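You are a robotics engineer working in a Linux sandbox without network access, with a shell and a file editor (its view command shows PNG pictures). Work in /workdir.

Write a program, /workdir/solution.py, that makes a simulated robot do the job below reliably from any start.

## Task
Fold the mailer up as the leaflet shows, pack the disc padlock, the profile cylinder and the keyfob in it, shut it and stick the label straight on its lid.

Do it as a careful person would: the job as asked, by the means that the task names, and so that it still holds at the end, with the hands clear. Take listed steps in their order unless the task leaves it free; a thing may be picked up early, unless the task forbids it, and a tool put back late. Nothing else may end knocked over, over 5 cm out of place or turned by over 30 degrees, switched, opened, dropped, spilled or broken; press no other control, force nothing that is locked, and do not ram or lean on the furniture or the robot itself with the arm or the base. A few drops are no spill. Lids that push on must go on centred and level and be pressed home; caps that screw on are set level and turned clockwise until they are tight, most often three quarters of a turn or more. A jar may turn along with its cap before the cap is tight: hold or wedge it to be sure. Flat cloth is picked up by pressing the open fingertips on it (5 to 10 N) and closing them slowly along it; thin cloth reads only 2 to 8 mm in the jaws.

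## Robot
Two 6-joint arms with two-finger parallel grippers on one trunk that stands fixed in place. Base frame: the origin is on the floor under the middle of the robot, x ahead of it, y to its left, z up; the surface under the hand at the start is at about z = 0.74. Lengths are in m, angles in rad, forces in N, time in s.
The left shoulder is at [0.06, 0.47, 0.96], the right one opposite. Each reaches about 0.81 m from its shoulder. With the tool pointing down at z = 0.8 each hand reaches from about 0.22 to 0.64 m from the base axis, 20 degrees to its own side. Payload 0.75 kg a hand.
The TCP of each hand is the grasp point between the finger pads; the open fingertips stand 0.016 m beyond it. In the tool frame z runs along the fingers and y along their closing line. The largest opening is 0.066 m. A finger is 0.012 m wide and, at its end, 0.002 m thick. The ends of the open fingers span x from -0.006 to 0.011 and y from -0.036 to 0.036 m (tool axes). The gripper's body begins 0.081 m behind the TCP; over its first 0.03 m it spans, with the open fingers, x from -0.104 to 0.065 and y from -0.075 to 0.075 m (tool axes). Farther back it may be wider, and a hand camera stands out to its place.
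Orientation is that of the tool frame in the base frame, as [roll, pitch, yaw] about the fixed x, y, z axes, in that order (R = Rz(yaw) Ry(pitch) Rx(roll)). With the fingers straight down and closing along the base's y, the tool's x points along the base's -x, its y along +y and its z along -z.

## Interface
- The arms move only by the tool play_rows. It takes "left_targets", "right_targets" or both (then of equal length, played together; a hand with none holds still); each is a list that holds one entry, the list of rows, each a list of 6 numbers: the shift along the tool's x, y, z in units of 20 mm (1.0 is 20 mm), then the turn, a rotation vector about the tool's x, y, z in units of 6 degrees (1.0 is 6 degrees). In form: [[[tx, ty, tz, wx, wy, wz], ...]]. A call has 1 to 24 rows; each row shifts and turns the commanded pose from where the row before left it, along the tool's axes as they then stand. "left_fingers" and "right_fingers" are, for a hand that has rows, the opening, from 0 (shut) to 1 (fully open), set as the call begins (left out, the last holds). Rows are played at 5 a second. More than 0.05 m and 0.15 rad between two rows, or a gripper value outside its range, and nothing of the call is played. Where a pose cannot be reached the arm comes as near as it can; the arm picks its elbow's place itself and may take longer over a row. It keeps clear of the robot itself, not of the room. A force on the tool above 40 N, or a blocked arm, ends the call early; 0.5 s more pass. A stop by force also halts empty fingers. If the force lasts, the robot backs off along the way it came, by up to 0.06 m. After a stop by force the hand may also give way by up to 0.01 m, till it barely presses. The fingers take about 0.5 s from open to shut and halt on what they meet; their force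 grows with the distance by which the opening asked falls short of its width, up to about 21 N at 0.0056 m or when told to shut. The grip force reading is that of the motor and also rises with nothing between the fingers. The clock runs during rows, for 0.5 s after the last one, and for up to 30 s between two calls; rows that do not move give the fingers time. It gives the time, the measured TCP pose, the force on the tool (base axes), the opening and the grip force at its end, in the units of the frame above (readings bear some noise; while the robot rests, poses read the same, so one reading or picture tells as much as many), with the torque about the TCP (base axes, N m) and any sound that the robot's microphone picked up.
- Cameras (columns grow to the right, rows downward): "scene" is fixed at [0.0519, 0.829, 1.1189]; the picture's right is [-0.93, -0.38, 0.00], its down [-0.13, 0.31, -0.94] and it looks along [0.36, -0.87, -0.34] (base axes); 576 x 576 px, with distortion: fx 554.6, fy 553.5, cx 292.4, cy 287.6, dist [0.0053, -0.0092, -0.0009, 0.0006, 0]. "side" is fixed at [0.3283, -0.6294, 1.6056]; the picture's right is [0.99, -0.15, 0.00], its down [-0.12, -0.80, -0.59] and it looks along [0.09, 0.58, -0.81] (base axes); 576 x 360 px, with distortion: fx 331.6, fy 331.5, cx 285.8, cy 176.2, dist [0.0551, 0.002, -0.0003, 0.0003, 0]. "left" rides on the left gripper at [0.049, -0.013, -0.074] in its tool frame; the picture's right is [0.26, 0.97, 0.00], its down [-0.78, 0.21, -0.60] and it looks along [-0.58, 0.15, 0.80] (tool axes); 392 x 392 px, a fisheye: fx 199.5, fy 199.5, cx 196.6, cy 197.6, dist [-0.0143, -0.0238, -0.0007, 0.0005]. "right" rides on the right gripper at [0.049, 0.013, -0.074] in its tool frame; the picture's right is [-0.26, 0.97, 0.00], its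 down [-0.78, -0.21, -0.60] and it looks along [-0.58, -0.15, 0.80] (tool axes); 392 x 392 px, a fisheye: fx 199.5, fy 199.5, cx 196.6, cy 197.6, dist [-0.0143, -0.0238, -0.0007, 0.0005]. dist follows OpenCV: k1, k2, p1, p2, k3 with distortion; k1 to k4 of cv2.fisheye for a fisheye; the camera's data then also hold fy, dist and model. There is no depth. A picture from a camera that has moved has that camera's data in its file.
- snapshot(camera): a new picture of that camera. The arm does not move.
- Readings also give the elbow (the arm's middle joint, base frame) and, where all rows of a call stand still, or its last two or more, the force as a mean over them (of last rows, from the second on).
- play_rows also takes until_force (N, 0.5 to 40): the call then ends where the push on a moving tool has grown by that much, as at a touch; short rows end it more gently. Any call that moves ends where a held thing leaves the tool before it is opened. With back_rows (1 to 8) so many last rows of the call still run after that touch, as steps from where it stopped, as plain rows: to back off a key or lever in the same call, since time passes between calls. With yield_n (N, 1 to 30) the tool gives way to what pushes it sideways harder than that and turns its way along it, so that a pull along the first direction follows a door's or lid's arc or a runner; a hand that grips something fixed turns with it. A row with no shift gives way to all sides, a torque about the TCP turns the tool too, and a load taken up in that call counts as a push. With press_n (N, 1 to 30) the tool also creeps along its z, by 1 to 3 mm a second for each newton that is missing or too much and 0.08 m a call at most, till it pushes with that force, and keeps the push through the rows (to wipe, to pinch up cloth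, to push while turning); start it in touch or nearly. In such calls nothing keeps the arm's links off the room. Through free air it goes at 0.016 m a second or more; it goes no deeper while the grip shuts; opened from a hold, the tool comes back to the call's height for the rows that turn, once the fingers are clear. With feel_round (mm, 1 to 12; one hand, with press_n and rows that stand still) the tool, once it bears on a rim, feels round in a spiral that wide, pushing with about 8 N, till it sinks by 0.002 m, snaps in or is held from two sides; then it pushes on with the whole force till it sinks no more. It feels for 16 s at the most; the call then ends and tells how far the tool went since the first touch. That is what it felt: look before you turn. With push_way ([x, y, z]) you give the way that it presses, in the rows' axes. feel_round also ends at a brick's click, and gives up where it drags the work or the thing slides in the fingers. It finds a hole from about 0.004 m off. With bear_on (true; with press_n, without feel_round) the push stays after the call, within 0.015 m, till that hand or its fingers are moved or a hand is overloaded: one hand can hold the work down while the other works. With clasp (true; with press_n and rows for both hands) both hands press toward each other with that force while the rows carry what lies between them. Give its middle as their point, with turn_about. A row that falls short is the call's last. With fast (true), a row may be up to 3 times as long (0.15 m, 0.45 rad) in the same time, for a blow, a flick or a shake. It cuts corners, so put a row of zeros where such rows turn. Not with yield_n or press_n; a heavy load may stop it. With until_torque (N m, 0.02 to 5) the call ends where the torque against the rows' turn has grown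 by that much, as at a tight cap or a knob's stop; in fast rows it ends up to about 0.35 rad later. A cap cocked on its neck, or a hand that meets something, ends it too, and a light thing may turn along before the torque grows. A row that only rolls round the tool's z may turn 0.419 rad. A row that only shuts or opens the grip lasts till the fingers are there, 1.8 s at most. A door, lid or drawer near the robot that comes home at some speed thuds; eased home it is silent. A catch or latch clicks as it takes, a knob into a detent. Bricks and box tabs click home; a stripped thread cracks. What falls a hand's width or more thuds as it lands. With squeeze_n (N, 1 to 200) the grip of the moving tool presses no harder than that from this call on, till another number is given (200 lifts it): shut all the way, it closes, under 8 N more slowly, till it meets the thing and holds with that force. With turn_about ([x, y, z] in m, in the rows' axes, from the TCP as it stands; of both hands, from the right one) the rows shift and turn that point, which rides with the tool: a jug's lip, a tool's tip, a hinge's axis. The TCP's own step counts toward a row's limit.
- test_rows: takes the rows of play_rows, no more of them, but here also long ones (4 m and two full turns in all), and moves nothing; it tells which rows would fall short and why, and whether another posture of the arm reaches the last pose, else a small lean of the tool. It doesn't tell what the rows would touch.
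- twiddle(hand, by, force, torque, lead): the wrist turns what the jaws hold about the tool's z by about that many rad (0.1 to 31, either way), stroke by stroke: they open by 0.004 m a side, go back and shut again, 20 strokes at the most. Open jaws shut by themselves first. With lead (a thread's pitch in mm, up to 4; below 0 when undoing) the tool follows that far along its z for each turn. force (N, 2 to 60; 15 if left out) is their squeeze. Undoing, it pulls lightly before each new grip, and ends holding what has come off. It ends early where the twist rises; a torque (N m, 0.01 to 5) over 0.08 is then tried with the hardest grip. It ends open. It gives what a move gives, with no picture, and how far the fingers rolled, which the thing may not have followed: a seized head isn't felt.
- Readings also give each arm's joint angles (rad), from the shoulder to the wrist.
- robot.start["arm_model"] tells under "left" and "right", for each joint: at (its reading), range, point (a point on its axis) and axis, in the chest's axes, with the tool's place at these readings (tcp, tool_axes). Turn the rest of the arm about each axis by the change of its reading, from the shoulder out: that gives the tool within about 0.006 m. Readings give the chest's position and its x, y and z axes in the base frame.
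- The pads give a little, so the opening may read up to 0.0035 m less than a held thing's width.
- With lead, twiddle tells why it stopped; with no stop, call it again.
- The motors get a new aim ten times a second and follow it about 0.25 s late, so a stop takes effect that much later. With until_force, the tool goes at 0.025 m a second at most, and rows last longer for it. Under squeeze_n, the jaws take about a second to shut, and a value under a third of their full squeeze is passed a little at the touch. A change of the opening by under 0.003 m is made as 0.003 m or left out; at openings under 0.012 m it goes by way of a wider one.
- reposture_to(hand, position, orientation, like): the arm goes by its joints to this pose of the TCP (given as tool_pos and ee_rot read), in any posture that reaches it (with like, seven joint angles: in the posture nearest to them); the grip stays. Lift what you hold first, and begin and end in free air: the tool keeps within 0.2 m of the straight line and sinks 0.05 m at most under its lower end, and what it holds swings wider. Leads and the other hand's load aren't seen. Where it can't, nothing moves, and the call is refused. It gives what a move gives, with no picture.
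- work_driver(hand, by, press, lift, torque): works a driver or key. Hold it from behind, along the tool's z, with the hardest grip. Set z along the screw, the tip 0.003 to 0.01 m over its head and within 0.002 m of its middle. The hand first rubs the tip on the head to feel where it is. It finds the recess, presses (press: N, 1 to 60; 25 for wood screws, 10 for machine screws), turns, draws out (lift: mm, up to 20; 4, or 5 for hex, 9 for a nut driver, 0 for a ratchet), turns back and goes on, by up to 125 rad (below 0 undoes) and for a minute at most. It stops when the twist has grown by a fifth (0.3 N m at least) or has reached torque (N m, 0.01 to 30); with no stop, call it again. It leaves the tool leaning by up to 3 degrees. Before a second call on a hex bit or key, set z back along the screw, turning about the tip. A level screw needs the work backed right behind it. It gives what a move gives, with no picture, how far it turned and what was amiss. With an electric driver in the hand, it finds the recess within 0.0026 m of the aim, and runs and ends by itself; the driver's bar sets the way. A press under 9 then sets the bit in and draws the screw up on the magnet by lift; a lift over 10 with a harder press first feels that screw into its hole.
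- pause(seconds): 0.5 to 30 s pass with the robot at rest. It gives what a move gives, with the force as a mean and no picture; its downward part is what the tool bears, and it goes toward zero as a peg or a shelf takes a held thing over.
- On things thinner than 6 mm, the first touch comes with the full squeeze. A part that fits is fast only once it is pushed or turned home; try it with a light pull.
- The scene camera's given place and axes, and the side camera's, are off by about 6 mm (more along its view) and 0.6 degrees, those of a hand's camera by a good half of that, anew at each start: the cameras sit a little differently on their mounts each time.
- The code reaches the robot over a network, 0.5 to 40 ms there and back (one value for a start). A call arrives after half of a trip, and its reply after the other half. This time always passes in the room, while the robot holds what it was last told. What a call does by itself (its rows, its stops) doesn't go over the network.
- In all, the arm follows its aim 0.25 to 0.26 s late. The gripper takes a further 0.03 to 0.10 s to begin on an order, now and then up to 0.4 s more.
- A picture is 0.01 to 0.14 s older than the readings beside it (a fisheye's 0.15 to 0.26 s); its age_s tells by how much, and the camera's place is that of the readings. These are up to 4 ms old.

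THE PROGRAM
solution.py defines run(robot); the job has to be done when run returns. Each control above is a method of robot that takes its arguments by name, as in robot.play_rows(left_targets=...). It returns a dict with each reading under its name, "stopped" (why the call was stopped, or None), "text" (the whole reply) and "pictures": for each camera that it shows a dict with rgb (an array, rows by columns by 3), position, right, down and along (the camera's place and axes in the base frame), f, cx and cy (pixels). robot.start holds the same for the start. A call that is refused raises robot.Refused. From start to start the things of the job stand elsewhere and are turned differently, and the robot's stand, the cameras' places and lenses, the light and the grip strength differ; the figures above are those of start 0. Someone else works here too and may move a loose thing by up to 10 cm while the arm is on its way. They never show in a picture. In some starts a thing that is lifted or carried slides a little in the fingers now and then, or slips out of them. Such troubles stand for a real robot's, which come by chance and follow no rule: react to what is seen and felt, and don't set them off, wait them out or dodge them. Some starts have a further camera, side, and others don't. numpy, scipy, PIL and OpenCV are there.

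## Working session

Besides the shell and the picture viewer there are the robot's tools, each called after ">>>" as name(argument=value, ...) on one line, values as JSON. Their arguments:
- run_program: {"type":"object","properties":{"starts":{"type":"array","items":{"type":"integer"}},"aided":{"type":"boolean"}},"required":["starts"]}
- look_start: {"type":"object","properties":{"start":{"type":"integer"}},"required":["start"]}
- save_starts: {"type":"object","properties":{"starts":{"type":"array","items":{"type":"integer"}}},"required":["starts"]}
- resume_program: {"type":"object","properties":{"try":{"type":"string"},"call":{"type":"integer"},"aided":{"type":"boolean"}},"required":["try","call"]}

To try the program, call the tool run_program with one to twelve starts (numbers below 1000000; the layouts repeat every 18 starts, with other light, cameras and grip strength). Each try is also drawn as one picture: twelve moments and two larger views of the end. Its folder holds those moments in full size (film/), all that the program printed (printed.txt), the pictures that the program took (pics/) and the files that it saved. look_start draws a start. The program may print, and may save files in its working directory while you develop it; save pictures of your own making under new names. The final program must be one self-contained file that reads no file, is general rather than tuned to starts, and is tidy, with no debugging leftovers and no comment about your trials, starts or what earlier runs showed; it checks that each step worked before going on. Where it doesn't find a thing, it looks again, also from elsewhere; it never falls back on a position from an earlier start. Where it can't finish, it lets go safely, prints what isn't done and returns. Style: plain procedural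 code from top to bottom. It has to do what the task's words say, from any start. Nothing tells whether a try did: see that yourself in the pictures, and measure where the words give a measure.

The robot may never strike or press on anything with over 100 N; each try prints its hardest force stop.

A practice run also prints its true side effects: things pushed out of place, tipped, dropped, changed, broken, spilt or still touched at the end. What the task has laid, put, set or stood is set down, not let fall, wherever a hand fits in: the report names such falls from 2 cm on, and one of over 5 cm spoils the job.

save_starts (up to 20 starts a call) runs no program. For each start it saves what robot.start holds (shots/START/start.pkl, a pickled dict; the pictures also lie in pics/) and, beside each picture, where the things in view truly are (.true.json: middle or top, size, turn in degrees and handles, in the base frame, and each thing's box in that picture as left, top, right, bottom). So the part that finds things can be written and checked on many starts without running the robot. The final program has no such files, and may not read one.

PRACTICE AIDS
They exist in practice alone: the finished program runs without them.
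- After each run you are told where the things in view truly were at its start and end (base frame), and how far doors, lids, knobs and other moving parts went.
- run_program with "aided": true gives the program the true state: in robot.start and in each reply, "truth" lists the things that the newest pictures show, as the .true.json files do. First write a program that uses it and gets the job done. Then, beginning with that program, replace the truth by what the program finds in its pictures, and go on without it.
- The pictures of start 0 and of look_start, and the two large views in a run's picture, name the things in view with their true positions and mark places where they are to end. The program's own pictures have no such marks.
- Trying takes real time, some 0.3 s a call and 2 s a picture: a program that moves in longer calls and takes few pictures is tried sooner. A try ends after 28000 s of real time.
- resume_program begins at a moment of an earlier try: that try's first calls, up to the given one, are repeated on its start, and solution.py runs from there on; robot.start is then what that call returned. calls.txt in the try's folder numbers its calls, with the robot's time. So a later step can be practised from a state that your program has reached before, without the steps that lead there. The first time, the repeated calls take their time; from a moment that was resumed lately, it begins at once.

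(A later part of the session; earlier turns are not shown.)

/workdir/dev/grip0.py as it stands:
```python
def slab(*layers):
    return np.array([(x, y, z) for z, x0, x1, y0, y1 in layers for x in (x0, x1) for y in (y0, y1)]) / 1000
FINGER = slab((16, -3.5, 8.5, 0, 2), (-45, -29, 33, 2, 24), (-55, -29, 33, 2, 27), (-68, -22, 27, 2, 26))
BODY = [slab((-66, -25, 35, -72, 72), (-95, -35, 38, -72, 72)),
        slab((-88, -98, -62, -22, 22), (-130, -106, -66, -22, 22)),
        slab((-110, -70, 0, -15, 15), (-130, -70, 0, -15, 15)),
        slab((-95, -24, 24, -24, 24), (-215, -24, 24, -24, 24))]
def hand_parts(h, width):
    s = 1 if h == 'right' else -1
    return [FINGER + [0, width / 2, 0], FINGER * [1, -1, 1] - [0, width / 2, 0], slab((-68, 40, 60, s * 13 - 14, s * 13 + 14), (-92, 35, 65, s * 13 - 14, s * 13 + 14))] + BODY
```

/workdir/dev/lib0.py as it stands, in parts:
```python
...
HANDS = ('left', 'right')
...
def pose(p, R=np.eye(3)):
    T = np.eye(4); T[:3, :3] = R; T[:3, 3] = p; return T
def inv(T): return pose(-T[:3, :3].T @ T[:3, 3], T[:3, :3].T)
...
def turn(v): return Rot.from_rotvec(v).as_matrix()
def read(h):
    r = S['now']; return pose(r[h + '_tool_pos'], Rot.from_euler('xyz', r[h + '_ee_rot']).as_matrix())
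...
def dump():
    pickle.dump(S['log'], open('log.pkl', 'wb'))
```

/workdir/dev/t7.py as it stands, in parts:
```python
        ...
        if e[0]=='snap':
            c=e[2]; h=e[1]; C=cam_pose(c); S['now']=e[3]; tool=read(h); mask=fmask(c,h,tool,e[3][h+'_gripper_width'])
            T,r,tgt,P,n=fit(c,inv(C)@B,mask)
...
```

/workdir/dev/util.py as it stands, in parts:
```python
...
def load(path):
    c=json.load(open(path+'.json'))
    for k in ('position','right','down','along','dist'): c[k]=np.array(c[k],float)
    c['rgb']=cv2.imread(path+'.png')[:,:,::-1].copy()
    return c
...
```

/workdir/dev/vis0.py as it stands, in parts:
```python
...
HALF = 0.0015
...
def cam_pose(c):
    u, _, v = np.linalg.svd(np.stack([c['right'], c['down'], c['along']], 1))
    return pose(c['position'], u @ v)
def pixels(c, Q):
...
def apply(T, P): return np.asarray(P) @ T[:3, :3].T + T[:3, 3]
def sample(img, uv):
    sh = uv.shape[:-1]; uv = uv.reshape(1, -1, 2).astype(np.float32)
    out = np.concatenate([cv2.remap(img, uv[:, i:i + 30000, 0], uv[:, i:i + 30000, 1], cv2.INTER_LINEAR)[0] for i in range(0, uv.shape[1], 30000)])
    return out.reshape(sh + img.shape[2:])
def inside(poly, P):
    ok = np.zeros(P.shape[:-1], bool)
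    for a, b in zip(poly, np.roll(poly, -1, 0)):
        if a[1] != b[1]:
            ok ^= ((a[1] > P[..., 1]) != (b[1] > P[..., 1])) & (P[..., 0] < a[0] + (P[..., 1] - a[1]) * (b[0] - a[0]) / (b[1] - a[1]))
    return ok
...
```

View /workdir/v/a.png

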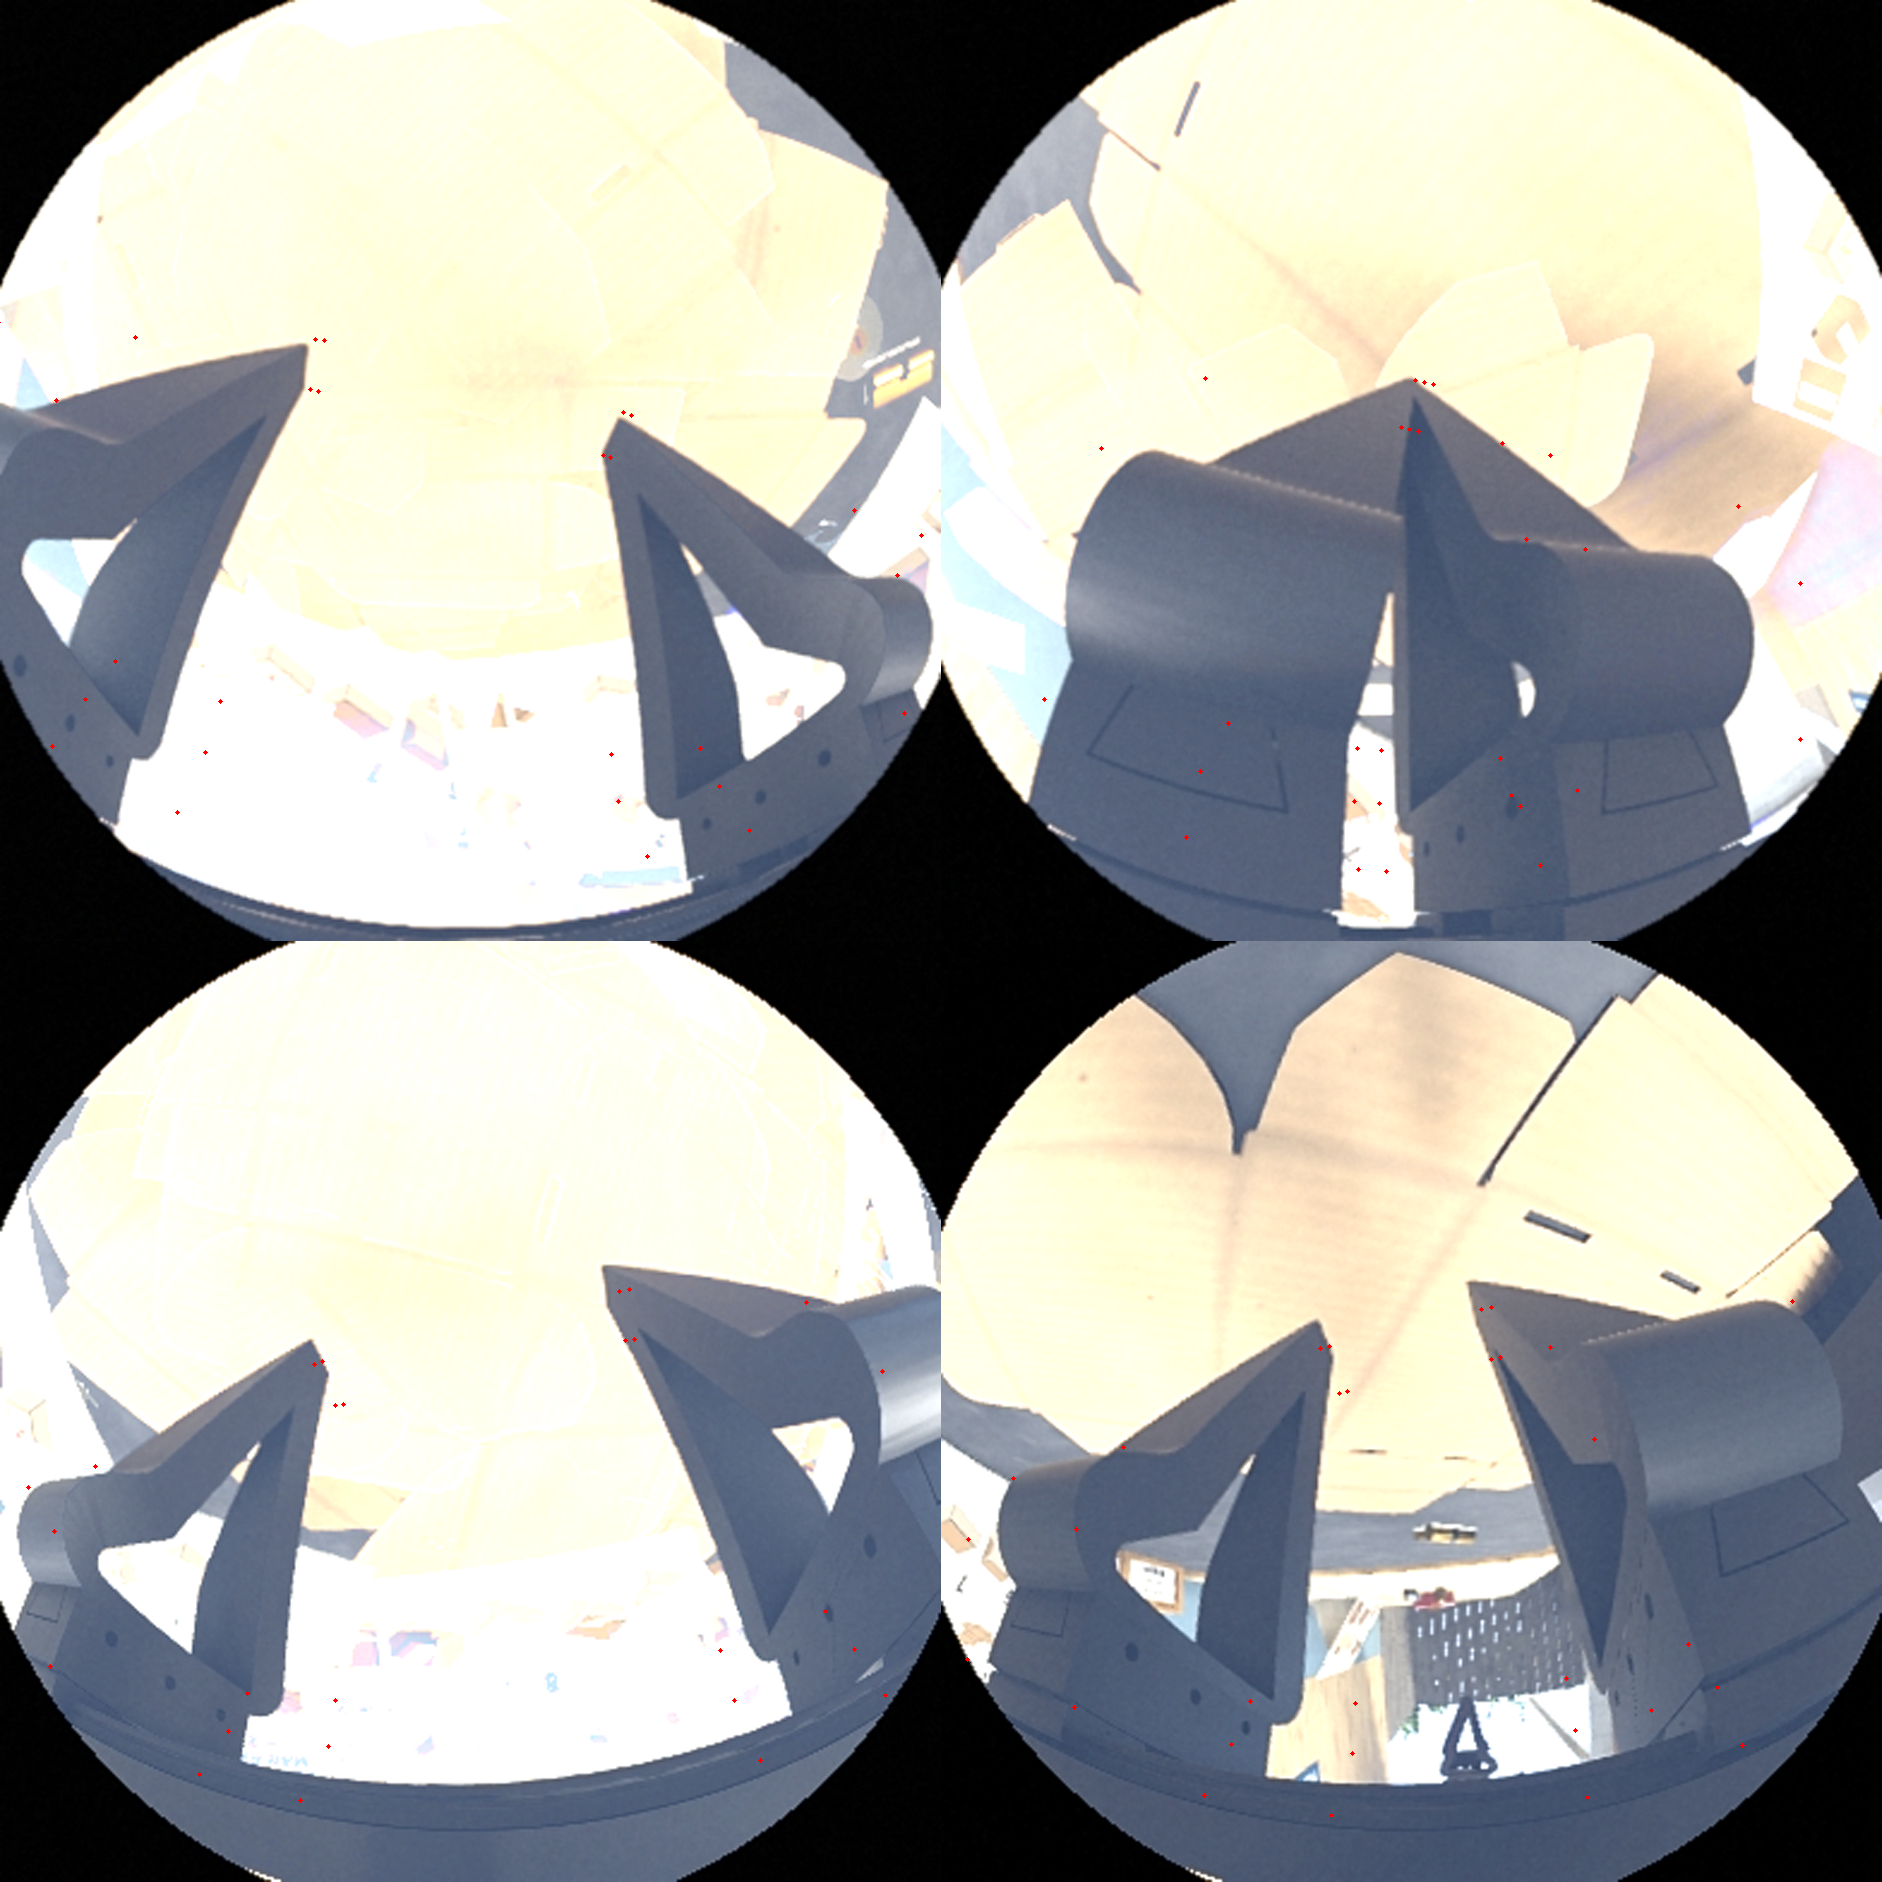

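```bash
cd /workdir/dev && cat > t10.py <<'EOF'
exec(open('t7.py').read().split("if __name__")[0])
out=pickle.load(open('/workdir/v/fits.pkl','rb'))
def nominal(h):
    s=1 if h=='right' else -1
    R=np.array([[-s*0.2565,0.9665,0],[-0.776,-s*0.206,-0.5963],[-0.5762,-s*0.153,0.8027]]).T; u,_,v=np.linalg.svd(R)
    return pose([0.049,s*0.013,-0.074],u@v)
cam={h:[o['c'] for o in out if o['st']==1 and o['h']==h][0] for h in HANDS}
obs=[('left',66.1,-1,0,307,345),('left',66.1,-1,1,303,388),('left',66.1,-1,3,160,748),('left',66.1,1,0,620,418),('left',66.1,1,1,604,452),('left',66.1,1,2,848,576),('left',66.1,1,3,646,800),('left',0,1,0,469,378),
('right',66.1,-1,0,311,399),('right',66.1,-1,1,328,433),('right',66.1,-1,2,117,529),('right',66.1,-1,3,281,760),('right',66.1,1,0,604,325),('right',66.1,1,1,607,362),('right',66.1,1,3,752,705),
('right',33,-1,0,377,380),('right',33,-1,1,391,415),('right',33,-1,3,361,765),('right',33,1,0,528,341),('right',33,1,3,650,715),('right',66.1,1,2,900,378)]
def res(x):
    V=x[:12].reshape(4,3); off={'left':x[12:15],'right':x[15:18]}; r=[]
    for h,w,s,k,u,v in obs:
        P=np.array([V[k,0],s*(w/2+V[k,1]),V[k,2]])-off[h]
        r+=list(pixels(cam[h],apply(inv(nominal(h)),P/1000))-(np.array([u,v])/2.4-0.5))
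    return np.r_[r,x[12:]/3,(V[0,2]-16),V[1,1],V[0,0]+V[1,0]-5]
r=least_squares(res,np.r_[8,1,16,-3,0,16,20,20,-30,-25,5,-45,np.zeros(6)],loss='soft_l1')
print(r.x[:12].reshape(4,3),r.x[12:],np.round(r.fun,1))
EOF
python3 t10.py
```

```text
[[  7.3239   0.1717  16.0027]
 [ -2.0624   0.1137  16.0309]
 [  1.0032  58.8537 -15.3157]
 [-26.1244   6.5184 -53.2081]] [-2.729   3.103   4.1588 -4.7448  1.7148 -4.2852] [ 0.4 -0.1  0.4 -0.9 -0.9 -2.   0.8  0.3  0.3  0.7 -3.2 -0.3 -0.7  2.6  1.1  0.6  0.5 -0.3  0.1 -0.6 -4.5  7.6 -0.1 -0.2 -0.1  0.3  0.9  1.3 -0.5 -0.6  0.3 -0.4  0.5 -0.2  0.  -0.4 -0.2  0.2 -0.
  7.4 -0.2 -0.6 -0.9  1.   1.4 -1.6  0.6 -1.4  0.   0.1  0.3]
```

```bash
cd /workdir/dev && cat > t10.py <<'EOF'
exec(open('t7.py').read().split("if __name__")[0])
out=pickle.load(open('/workdir/v/fits.pkl','rb'))
def nominal(h):
    s=1 if h=='right' else -1
    R=np.array([[-s*0.2565,0.9665,0],[-0.776,-s*0.206,-0.5963],[-0.5762,-s*0.153,0.8027]]).T; u,_,v=np.linalg.svd(R)
    return pose([0.049,s*0.013,-0.074],u@v)
from collections import defaultdict
G=defaultdict(list)
for o in out: G[(o['st'],o['h'],round(o['now'][o['h']+'_gripper_width'],2))].append(o)
keys=sorted({k[:2] for k in G}); views=[]
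for k,v in G.items():
    m=np.max([o['c']['rgb'] for o in v],0).astype(np.float32); f=cv2.GaussianBlur(m[...,0],(0,0),0.7)
    views.append((keys.index(k[:2]),k[1],v[0]['c'],1000*np.mean([o['now'][k[1]+'_gripper_width'] for o in v]),f,m))
def segs(g):
    return [(np.array([g[0],g[1],16]),np.array([g[2],g[3],-16]),np.linspace(0.08,0.9,16)),(np.array([g[4],g[5],g[8]]),np.array([g[9],g[5],g[8]]),np.linspace(0.25,0.75,4)),(np.array([g[10],g[11],16]),np.array([g[6],g[7],-40]),np.linspace(0.08,1,16))]
def pts(g,x,h,c,w,e=0):
    P=np.concatenate([a+(b-a)*(t[:,None]+e) for a,b,t in segs(g)]); P=np.r_[P+[0,w/2,0],(P+[0,w/2,0])*[1,-1,1]]
    N=nominal(h); C=pose(N[:3,3]+x[:3]/1000,turn(np.radians(x[3:]))@N[:3,:3])
    return pixels(c,apply(inv(C),P/1000))
g=np.array([7.5,1,17,14,7.5,0,-21.5,5.2,16,-2,-2,0.]); X=np.zeros((8,6))
X[0,:3]=[-2.7,3.1,4.1]; X[1,:3]=[-4.7,1.7,-4.3]
for it,rng in enumerate((16,12,8,5,3,2,2)):
    data=[]
    for i,h,c,w,f,m in views:
        uv=pts(g,X[i],h,c,w); t=pts(g,X[i],h,c,w,0.01)-uv; n=np.c_[t[:,1],-t[:,0]]; n/=np.linalg.norm(n,axis=1)[:,None]
        n*=np.tile(np.r_[np.ones(16)*-1,np.ones(20)],2)[:,None]*np.repeat([1,-1],36)[:,None]
        s=np.arange(-rng-1,rng+1.1,0.5); v=sample(f,uv[:,None]+s[None,:,None]*n[:,None]); gr=(v[:,4:]-v[:,:-4]); s=s[2:-2]
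        if it==0 and i==0 and w>60: print(np.round(gr.max(1)),np.round(gr.min(1)))
        k=np.clip((gr*np.exp(-(s/rng)**2*0.5)).argmax(1),1,len(s)-2); j=np.arange(len(k))
        d=s[k]+0.25*(gr[j,k+1]-gr[j,k-1])/np.maximum(2*gr[j,k]-gr[j,k+1]-gr[j,k-1],1e-3)
        ok=(gr[j,k]>40)&(abs(d)<rng)
        if w<5: ok&=np.tile(np.r_[np.ones(16),np.zeros(20)],2)>0
        data.append((uv+d[:,None]*n,n,ok))
    def res(p):
        g=p[:12]; X=p[12:].reshape(8,6)
        return np.concatenate([((pts(g,X[i],h,c,w)-t)*n).sum(1)[ok] for (i,h,c,w,f,m),(t,n,ok) in zip(views,data)]+[(X/[8,8,8,.8,.8,.8]).ravel(),[g[8]-16,g[4]-g[0],g[9]-g[10]]])
    r=least_squares(res,np.r_[g,X.ravel()],loss='cauchy',f_scale=max(0.3,rng/6)); g=r.x[:12]; X=r.x[12:].reshape(8,6)
    print(len(r.fun),np.median(abs(r.fun)),np.round(g,2))
print(np.round(X,2),X.mean(0))
ims=[]
for (i,h,c,w,f,m) in views[:8]:
    im=cv2.resize(m[60:330,:,::-1].astype(np.uint8),None,fx=1.25,fy=1.25)
    for u in pts(g,X[i],h,c,w): cv2.circle(im,(int((u[0]+.5)*1.25),int((u[1]+.5-60)*1.25)),1,(0,0,255),-1)
    ims.append(im)
cv2.imwrite('/workdir/v/a.png',np.vstack([np.hstack(ims[:4]),np.hstack(ims[4:])]))
pickle.dump((keys,X,g),open('/workdir/v/mount.pkl','wb'))
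EOF
python3 t10.py
```

```text
[11.  4.  2.  1.  3.  7.  5.  6.  8.  8.  4.  2.  2.  2.  1.  1.  3.  3.  5.  6.  4.  2.  6. 10.  4.  2.  7.  5.  4.  2.  1.  3. 14. 12.  5.  1.  2.  2.  1.  2.  2.  2.  1.  0.  1.  2.  2.  2.  1.
  2.  2.  2. 17.  5.  4.  2.  1.  2.  8. 12.  9.  1.  4.  8.  4.  2. 10.  4.  3.  2.  8. 14.] [ -77.  -73.  -82.  -83.  -82.  -87.  -80.  -79.  -78.  -78.  -77.  -74.  -74.  -77.  -76.  -76.  -80.  -81.  -83.  -85.  -74.  -74.  -87.  -92.  -95.  -95.  -84.  -80.  -80.  -83.  -86. -105. -111.
 -109. -116. -115.  -80.  -73.  -75.  -80.  -86.  -81.  -78.  -76.  -77.  -80.  -77.  -83.  -87.  -80.  -81.  -82.  -81.  -76.  -82.  -82.  -84.  -88.  -79.  -89.  -84.  -86.  -94.  -90.  -88.  -88.
  -76.  -94. -111. -114.  -88. -114.]
98 0.16682241356604682 [  9.36  -9.55   6.05  25.67   9.39   5.41  -7.5   -2.67  15.94 -14.49 -14.45  -0.84]
153 0.6819985758494699 [  7.03  -5.45  31.34 -39.26   7.02   1.3   -3.62  -5.57  15.99  -4.89  -4.9   -5.37]
203 1.3073825683716205 [ 13.4  -17.87  26.1  -19.62  13.39   0.18   7.76  -6.98  15.93  -2.46  -2.43  -6.15]
143 0.084299099394892 [ 10.37  -7.87  21.47  -9.5   10.37   0.72  12.75  -7.48  16.   -12.62 -12.62  -5.71]
132 0.0838885105324417 [  3.69  -9.77  17.75  -8.61   3.69   7.67   9.61  -8.25  16.   -17.49 -17.49  -3.48]
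124 0.037979132846223784 [  3.8  -19.18  17.74 -13.92   3.8    8.66  17.82  -4.16  16.   -37.16 -37.16 -11.24]
102 0.032809835820954134 [  2.24 -19.48  16.8  -13.77   2.24   9.67  17.92 -23.16  16.   -38.14 -38.14  59.68]
[[-0.02  0.   -0.02 -0.   -0.    0.  ]
 [-0.    0.    0.   -0.    0.   -0.  ]
 [ 0.   -0.    0.    0.   -0.    0.  ]
 [ 0.83 -0.51  0.31  0.06  0.16  0.04]
 [ 1.18  0.6   0.19 -0.01  0.03 -0.01]
 [-0.93  0.7  -0.25 -0.01 -0.01 -0.01]
 [-0.72  0.06 -0.69 -0.   -0.01  0.  ]
 [-0.22 -0.57  0.54 -0.03 -0.17 -0.06]] [ 0.0143  0.0372  0.0109  0.0009 -0.0008 -0.0043]
```

View /workdir/v/a.png

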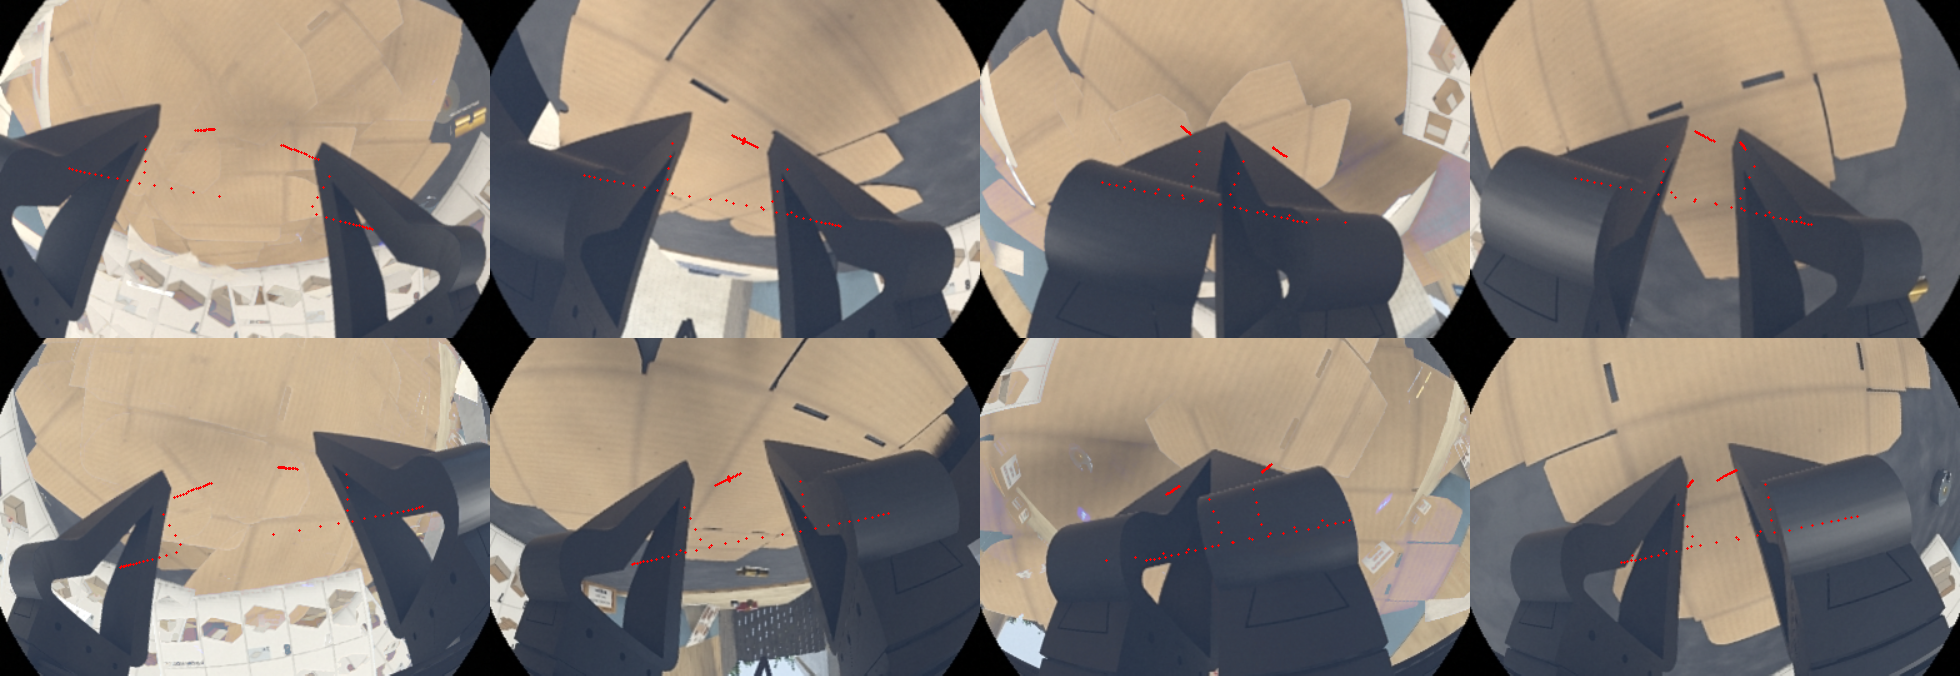

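```bash
cd /workdir/dev && sed -i 's/np.repeat(\[1,-1\],36)/np.repeat([-1,1],36)/; /if it==0 and i==0/d' t10.py && python3 t10.py
```

```text
1827 0.20139719145474044 [  9.82   0.64  16.31  15.13   9.85  -0.   -20.5    5.46  16.51  -0.55  -0.58   0.05]
1852 0.19177629749801997 [  9.68   0.39  16.19  14.14   9.68  -0.02 -20.23   5.41  15.71  -0.2   -0.21  -0.08]
1854 0.18857633260352474 [  9.83   0.52  16.33  14.3    9.83  -0.01 -20.19   5.44  15.92  -0.14  -0.14  -0.07]
1851 0.1795549657842086 [ 10.09   0.5   16.6   14.28  10.09  -0.   -20.     5.48  15.92   0.1    0.1   -0.06]
1852 0.16346027301486873 [ 10.5    0.48  17.01  14.22  10.5    0.01 -19.74   5.54  15.95   0.47   0.47  -0.05]
1847 0.1528545782971556 [ 10.8    0.4   17.3   14.14  10.8    0.01 -19.53   5.57  15.96   0.73   0.73  -0.04]
1839 0.14819720500769964 [ 10.82   0.37  17.31  14.13  10.81   0.01 -19.55   5.57  15.96   0.75   0.76  -0.05]
[[ 0.27  2.16  3.11 -0.63  0.26 -0.12]
 [-1.39  2.3  -4.53  0.07 -0.17  0.26]
 [ 4.26 -1.04 -2.15 -0.05 -0.01 -0.08]
 [ 0.09 -1.63  0.33  0.11  0.19  0.4 ]
 [-0.66  0.27  4.48  0.02  0.34 -0.29]
 [ 7.35  1.11  2.17 -0.31 -0.04  0.34]
 [-1.5   1.9   1.38 -0.23 -0.19 -0.26]
 [ 0.46 -0.76 -1.33  0.22 -0.12  0.29]] [ 1.1107  0.5396  0.4323 -0.1004  0.0348  0.0675]
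```

View /workdir/v/a.png

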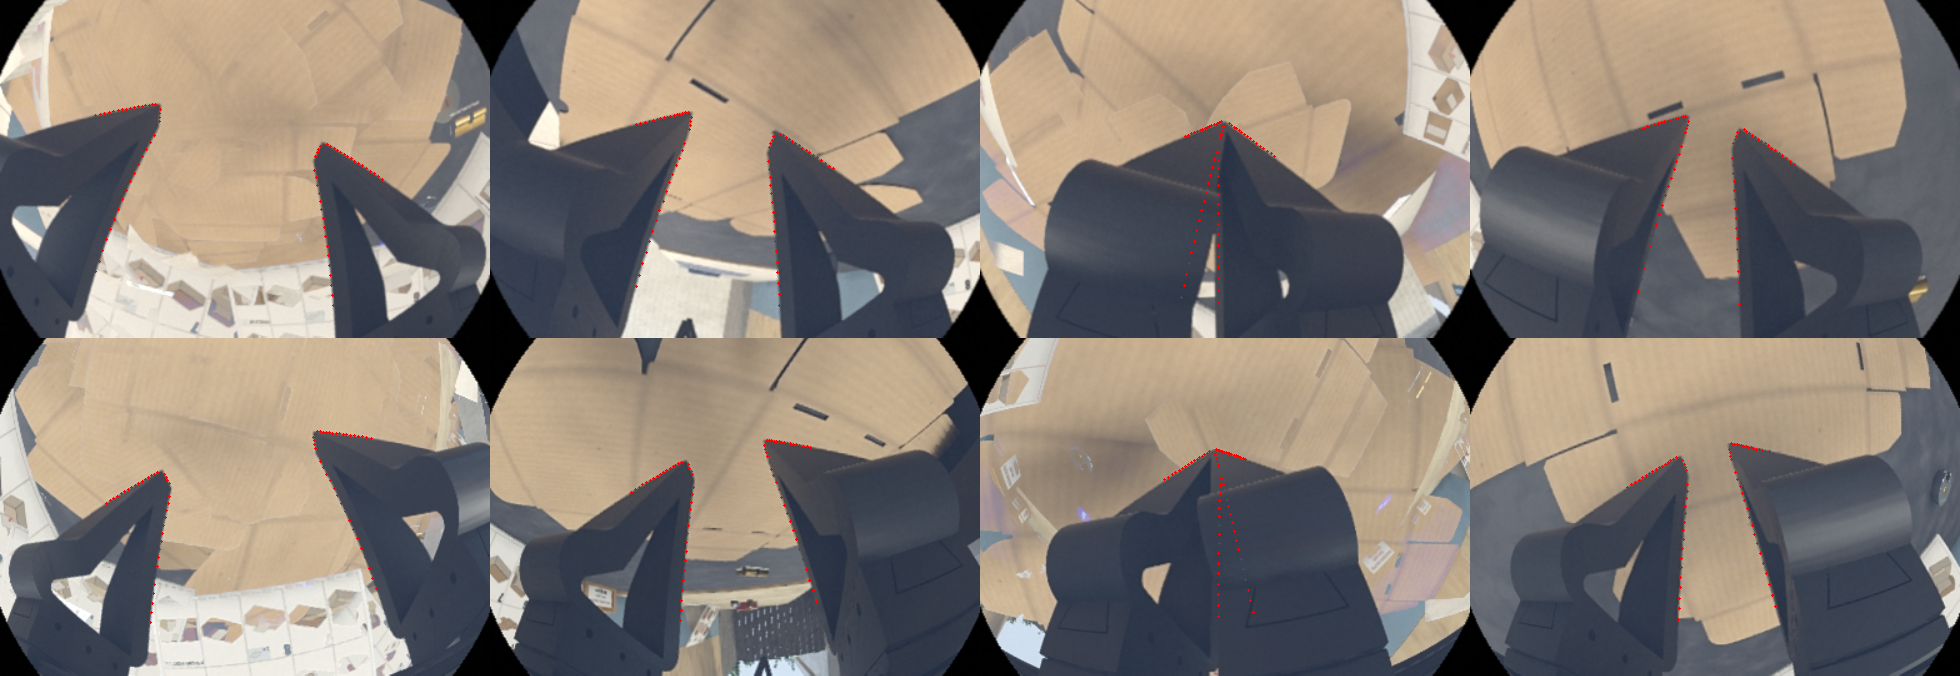

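```bash
cd /workdir/dev && cat > model1.py <<'EOF'
# ---- the mailer: panels in the flat blank (mm; x towards the lid, y to the left)
def flipx(pts): return [(-x, y) for x, y in pts[::-1]]
def flipy(pts): return [(x, -y) for x, y in pts[::-1]]
def across(half): return flipy(half) + half
EAR = [(65, 100), (127.3, 100), (124.8, 134), (111, 158.7), (68.5, 158.7), (65, 155)]
WING = [(131.5, 92), (243, 92), (222, 150.5), (183, 150.5), (166, 139), (150, 125), (138, 110)]
PANELS = {  # name: parent, hinge point, hinge axis, outline
    'base': (None, None, None, [(-61.5, -103.2), (61.5, -103.2), (61.5, 103.2), (-61.5, 103.2)]),
    'back': ('base', (61.5, 0), (0, -1), [(61.5, -100), (128.6, -100), (128.6, 100), (61.5, 100)]),
    'front': ('base', (-61.5, 0), (0, 1), [(-61.5, 100), (-128.5, 100), (-128.5, 14), (-119, 0), (-128.5, -14), (-128.5, -100), (-61.5, -100)]),
    'lid': ('back', (128.6, 0), (0, -1), [(128.6, -92), (248.3, -92), (248.3, 92), (128.6, 92)]),
    'tuck': ('lid', (248.3, 0), (0, -1), [(248.3, -88.7), (290, -88.7), (301, -85.5), (307, -79), (309.5, -70), (309.5, 70), (307, 79), (301, 85.5), (290, 88.7), (248.3, 88.7)]),
}
for sd, sg in (('L', 1), ('R', -1)):
    fl = (lambda p: p) if sg > 0 else flipy
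    PANELS['outer' + sd] = ('base', (0, sg * 103.2), (sg, 0), fl([(-62.3, 103.2), (62.3, 103.2), (62.3, 172), (-62.3, 172)]))
    PANELS['top' + sd] = ('outer' + sd, (0, sg * 170.2), (sg, 0), fl([(-58, 170.2), (58, 170.2), (58, 177), (-58, 177)]))
    PANELS['inner' + sd] = ('top' + sd, (0, sg * 177), (sg, 0), fl([(-58, 177), (58, 177), (55, 243), (-55, 243)]))
    PANELS['bear' + sd] = ('back', (0, sg * 100), (sg, 0), fl(EAR))
    PANELS['fear' + sd] = ('front', (0, sg * 100), (sg, 0), fl(flipx(EAR)))
    PANELS['wing' + sd] = ('lid', (0, sg * 92), (sg, 0), fl(WING))
POLY = {n: np.array(v[3], float) / 1000 for n, v in PANELS.items()}
SLOTS = np.array([(x, y) for x in (-0.032, 0.032) for y in (-0.0975, 0.0975)])
def nominal(h):
    s=1 if h=='right' else -1
    R=np.array([[-s*0.2565,0.9665,0],[-0.776,-s*0.206,-0.5963],[-0.5762,-s*0.153,0.8027]]).T; u,_,v=np.linalg.svd(R)
    return pose([0.049,s*0.013,-0.074],u@v)
WEDGE = slab((16, 0, 11, 0, 1), (-36, -18, 21.5, 5, 23))
ROOT = slab((-36, -18, 21.5, 5, 23), (-44, -22, 29, 6, 27), (-56, -26, 30, 7, 27), (-70, -22, 24, 7, 27))
def free_view(c, C, w):
    m = np.zeros((392, 392), np.uint8); cv2.circle(m, (196, 196), 206, 1, -1); m[352:] = 0; T = inv(C)
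    t = np.linspace(0, 1, 7)[:, None, None, None]
    for part in (WEDGE, ROOT):
        for s in (1, -1):
            P = ((part[:, None] * t + part[None] * (1 - t)).reshape(-1, 3) + [0, w / 2, 0]) * [1, s, 1]
            cv2.fillConvexPoly(m, cv2.convexHull(pixels(c, apply(T, P)).astype(np.int32)), 0)
    return cv2.erode(m, np.ones((7, 7), np.uint8), borderValue=0)
EOF
cat > t11.py <<'EOF'
for f in ('lib0','vis0','grip0','kin0','model1'): exec(open(f+'.py').read())
from scipy.optimize import least_squares
out=pickle.load(open('/workdir/v/fits.pkl','rb')); keys,X,g=pickle.load(open('/workdir/v/mount.pkl','rb'))
def rim():
    out=[]; e=0; E=[]
    for i,(n,poly) in enumerate(POLY.items()):
        for a,b in zip(poly,np.roll(poly,-1,0)):
            L=np.linalg.norm(b-a); t=(b-a)/L; k=max(1,int(L/0.004)); E.append((n,a,b))
            for j in range(k): out.append(np.r_[e,a+(b-a)*(j+0.5)/k,t[1],-t[0],(j+.5)/k,0])
            e+=1
    R=np.array(out); free=np.ones(len(R),bool)
    for n in POLY: free&=~inside(POLY[n],R[:,1:3]+R[:,3:5]*0.007)
    R=list(R[free])
    for sx,sy in SLOTS:
        for d,n,ts in (((0,1),(0,-1),(-9,-4.5,0,4.5,9)),((0,-1),(0,1),(-9,-4.5,0,4.5,9)),((1,0),(-1,0),(0,0,0)),((-1,0),(1,0),(0,0,0))):
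            a=np.array([sx,sy])+np.array(d)*[0.0125,0.0025]; E.append(('slot',a,a))
            for t in ts: R.append(np.r_[e,a+[t/1000,0],n,.5,1])
            e+=1
    return np.array(R),E
R,E=rim(); P2=R[:,1:3]; N2=R[:,3:5]
def fit(c,T,mask,rngs=(25,15,8,5,3,2,2)):
    rgb=cv2.GaussianBlur(c['rgb'].astype(np.float32),(0,0),0.6)
    f=rgb[...,0]*1.0+rgb[...,1]*0.3-rgb[...,2]*0.8
    for rng in rngs:
        eye=inv(T)[:3,3]; far=(((P2-eye[:2])*N2).sum(1)>0)|(R[:,6]>0)
        P=np.c_[P2,np.where(far,HALF,-HALF)]; N=np.c_[N2,0*far]; Tn=np.c_[-N2[:,1],N2[:,0],0*far]
        uv=pixels(c,apply(T,P)); t=pixels(c,apply(T,P+Tn*1e-3))-uv; o=pixels(c,apply(T,P+N*1e-3))-uv
        n=np.c_[t[:,1],-t[:,0]]; n/=np.linalg.norm(n,axis=1)[:,None]+1e-9; n*=np.sign((n*o).sum(1))[:,None]
        s=np.arange(-rng-1,rng+1.1,0.5); L=uv[:,None]+s[None,:,None]*n[:,None]; v=sample(f,L); mm=sample(mask,L)
        g=(v[:,:-4]-v[:,4:])*mm[:,2:-2]; s=s[2:-2]; k=(g*np.exp(-(s/rng)**2*0.5)).argmax(1); k=np.clip(k,1,len(s)-2); i=np.arange(len(k))
        d=s[k]+0.25*(g[i,k+1]-g[i,k-1])/np.maximum(2*g[i,k]-g[i,k+1]-g[i,k-1],1e-3)
        ok=(g[i,k]>15)&(sample(mask,uv)>0)&(np.abs(d)<rng)
        tgt=uv+d[:,None]*n
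        def res(x): return ((pixels(c,apply(T@pose(x[:3],turn(x[3:])),P[ok]))-tgt[ok])*n[ok]).sum(1)
        r=least_squares(res,np.zeros(6),loss='cauchy',f_scale=max(0.4,rng/8),x_scale=[.01]*3+[.05]*3)
        T=T@pose(r.x[:3],turn(r.x[3:]))
    return T,r.fun,tgt[ok],P[ok],n[ok],ok,(n*o).sum(1)[ok],far[ok]
ims=[]; rows=[]
for j,o in enumerate(out):
    h=o['h']; x=X[keys.index((o['st'],h))]; N=nominal(h); C=pose(N[:3,3]+x[:3]/1000,turn(np.radians(x[3:]))@N[:3,:3]); o['C']=C
    o['mask']=free_view(o['c'],C,o['now'][h+'_gripper_width'])
    o0=out[j//10*10+1]; D=o0['B']@inv(o0['T'])@inv(cam_pose(o0['c'])); tool=cam_pose(o['c']); D2=pose(tool[:3,3],D[:3,:3]@tool[:3,:3])
    best=max((fit(o['c'],T0,o['mask']) for T0 in (inv(D2)@o['B'],inv(tool)@o['B'])),key=lambda z:(abs(z[1])<0.7).sum())
    o['T'],o['r'],o['tgt'],o['P'],o['n'],ok,sc,far=best
    rows.append(np.c_[R[ok,0],R[ok,5],-o['r']/sc,sc,far,ok[ok]*j])
    if o['st']==1:
        im=o['c']['rgb'][:,:,::-1].copy(); im[o['mask']==0,2]+=50
        for u in pixels(o['c'],apply(o['T'],o['P'])): im[int(u[1]+.5)%392,int(u[0]+.5)%392]=(0,255,0)
        ims.append(im)
print(np.round([np.median(abs(o['r'])) for o in out],2))
cv2.imwrite(f'/workdir/v/a.png',np.vstack([np.hstack(ims[i:i+5]) for i in range(0,20,5)]))
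pickle.dump(out,open('/workdir/v/fits2.pkl','wb'))
D=np.concatenate(rows)
for e,(n,a,b) in enumerate(E):
    d=D[(D[:,0]==e)&(D[:,3]>0.5)]
    if len(d)>8 and not n.endswith('R'):
        md=lambda m: round(float(np.median(d[m,2])),1) if m.sum()>3 else None
        print(n,a*1000,b*1000,len(d),'thirds',md(d[:,1]<.34),md(abs(d[:,1]-.5)<.17),md(d[:,1]>.66),'far/near',md(d[:,4]>0),md(d[:,4]==0))
EOF
python3 t11.py
```

```text
[0.25 0.24 0.31 0.29 0.41 0.24 0.19 0.21 0.23 0.25 0.29 0.26 0.23 0.16 0.2  0.3  0.15 0.3  0.17 0.33 0.36 0.3  0.19 0.24 0.33 0.25 0.21 0.2  0.16 0.39 0.33 0.3  0.29 0.27 0.24 0.33 0.25 0.26 0.18
 0.35 0.27 0.31 0.25 0.16 0.2  0.15 0.24 0.2  0.21 0.26 0.26 0.24 0.23 0.22 0.32 0.18 0.19 0.33 0.24 0.28 0.31 0.29 0.34 0.3  0.26 0.28 0.15 0.2  0.22 0.31 0.24 0.25 0.28 0.29 0.35 0.22 0.26 0.25
 0.19 0.22]
back [  61.5 -100. ] [ 128.6 -100. ] 33 thirds 0.4 None None far/near 0.5 0.3
back [128.6 100. ] [ 61.5 100. ] 39 thirds None None 0.7 far/near 0.6 1.0
front [-61.5 100. ] [-128.5  100. ] 19 thirds 0.9 None None far/near 1.1 0.8
front [-128.5  100. ] [-128.5   14. ] 172 thirds 0.1 0.1 0.2 far/near 0.2 0.0
front [-128.5   14. ] [-119.    0.] 30 thirds 0.3 -2.2 -1.8 far/near -1.9 None
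front [-119.    0.] [-128.5  -14. ] 23 thirds -1.8 -1.8 -0.2 far/near -1.6 None
front [-128.5  -14. ] [-128.5 -100. ] 141 thirds 0.1 0.1 -0.0 far/near 0.0 0.1
front [-128.5 -100. ] [ -61.5 -100. ] 20 thirds None None 0.7 far/near 0.5 0.8
lid [128.6 -92. ] [248.3 -92. ] 59 thirds 0.6 None 1.6 far/near 1.5 0.8
lid [248.3 -92. ] [248.3  92. ] 17 thirds 1.4 None 0.6 far/near 0.8 None
lid [248.3  92. ] [128.6  92. ] 53 thirds 1.3 None 0.9 far/near 1.3 0.7
tuck [248.3 -88.7] [290.  -88.7] 201 thirds -0.6 -0.7 -0.8 far/near -0.3 -1.2
tuck [290.  -88.7] [301.  -85.5] 28 thirds -0.5 None -1.1 far/near -0.9 -0.8
tuck [301.  -85.5] [307. -79.] 15 thirds -1.2 None -1.1 far/near -1.1 None
tuck [307. -79.] [309.5 -70. ] 13 thirds -1.0 None -0.5 far/near -0.7 None
tuck [309.5 -70. ] [309.5  70. ] 262 thirds 0.2 0.2 0.1 far/near 0.2 None
tuck [309.5  70. ] [307.  79.] 13 thirds -0.8 None -0.8 far/near -0.8 None
tuck [307.  79.] [301.   85.5] 18 thirds -1.0 None -0.8 far/near -0.9 None
tuck [301.   85.5] [290.   88.7] 35 thirds -0.5 None -0.6 far/near -0.5 -0.6
tuck [290.   88.7] [248.3  88.7] 210 thirds -0.7 -0.7 -0.6 far/near -0.6 -1.0
outerL [ 62.3 103.2] [ 62.3 172. ] 142 thirds None None 0.5 far/near 0.7 0.1
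outerL [ 62.3 172. ] [-62.3 172. ] 49 thirds -0.2 None 0.0 far/near -0.1 0.0
outerL [-62.3 172. ] [-62.3 103.2] 70 thirds 0.3 None None far/near 0.4 0.1
topL [ 58.  170.2] [ 58. 177.] 37 thirds None 0.5 None far/near 0.6 0.2
topL [-58. 177.] [-58.  170.2] 20 thirds None 0.5 None far/near 0.5 0.1
innerL [ 58. 177.] [ 55. 243.] 515 thirds 0.5 0.6 0.5 far/near 0.7 0.2
innerL [ 55. 243.] [-55. 243.] 298 thirds 1.0 -0.0 1.2 far/near 0.4 0.1
innerL [-55. 243.] [-58. 177.] 238 thirds 0.3 0.3 0.3 far/near 0.3 0.2
bearL [127.3 100. ] [124.8 134. ] 346 thirds -0.3 -0.2 -0.1 far/near -0.2 -0.2
bearL [124.8 134. ] [111.  158.7] 263 thirds -0.4 -0.3 -0.3 far/near -0.3 -0.7
bearL [111.  158.7] [ 68.5 158.7] 330 thirds -0.4 -0.3 -0.4 far/near -0.3 -0.5
fearL [-68.5 158.7] [-111.   158.7] 176 thirds -0.2 -0.1 -0.2 far/near -0.2 -0.2
fearL [-111.   158.7] [-124.8  134. ] 53 thirds -0.6 -0.5 -0.6 far/near -0.4 -0.7
fearL [-124.8  134. ] [-127.3  100. ] 63 thirds -0.6 -0.5 -0.5 far/near -0.6 -0.5
wingL [243.  92.] [222.  150.5] 191 thirds 0.1 0.1 0.1 far/near 0.1 0.3
wingL [222.  150.5] [183.  150.5] 236 thirds 0.2 0.2 0.1 far/near 0.1 0.3
wingL [183.  150.5] [166. 139.] 142 thirds 0.3 0.3 0.7 far/near 0.8 0.3
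wingL [166. 139.] [150. 125.] 189 thirds 0.9 1.4 1.3 far/near 1.4 0.8
wingL [150. 125.] [138. 110.] 163 thirds 1.3 1.3 1.1 far/near 1.7 1.0
wingL [138. 110.] [131.5  92. ] 149 thirds 0.7 0.2 None far/near 0.5 0.2
slot [-32. -95.] [-32. -95.] 216 thirds None 0.1 None far/near 0.1 None
slot [ -32. -100.] [ -32. -100.] 221 thirds None 0.1 None far/near 0.1 None
slot [-19.5 -97.5] [-19.5 -97.5] 132 thirds None 0.1 None far/near 0.1 None
slot [-44.5 -97.5] [-44.5 -97.5] 120 thirds None -0.6 None far/near -0.6 None
slot [-32. 100.] [-32. 100.] 205 thirds None 0.0 None far/near 0.0 None
slot [-32.  95.] [-32.  95.] 206 thirds None 0.1 None far/near 0.1 None
slot [-19.5  97.5] [-19.5  97.5] 129 thirds None 0.1 None far/near 0.1 None
slot [-44.5  97.5] [-44.5  97.5] 114 thirds None -0.7 None far/near -0.7 None
slot [ 32. -95.] [ 32. -95.] 227 thirds None 0.1 None far/near 0.1 None
slot [  32. -100.] [  32. -100.] 225 thirds None 0.2 None far/near 0.2 None
slot [ 44.5 -97.5] [ 44.5 -97.5] 150 thirds None -0.6 None far/near -0.6 None
slot [ 19.5 -97.5] [ 19.5 -97.5] 156 thirds None 0.1 None far/near 0.1 None
slot [ 32. 100.] [ 32. 100.] 227 thirds None 0.2 None far/near 0.2 None
slot [32. 95.] [32. 95.] 228 thirds None 0.1 None far/near 0.1 None
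slot [44.5 97.5] [44.5 97.5] 147 thirds None -0.7 None far/near -0.7 None
slot [19.5 97.5] [19.5 97.5] 153 thirds None 0.1 None far/near 0.1 None
```

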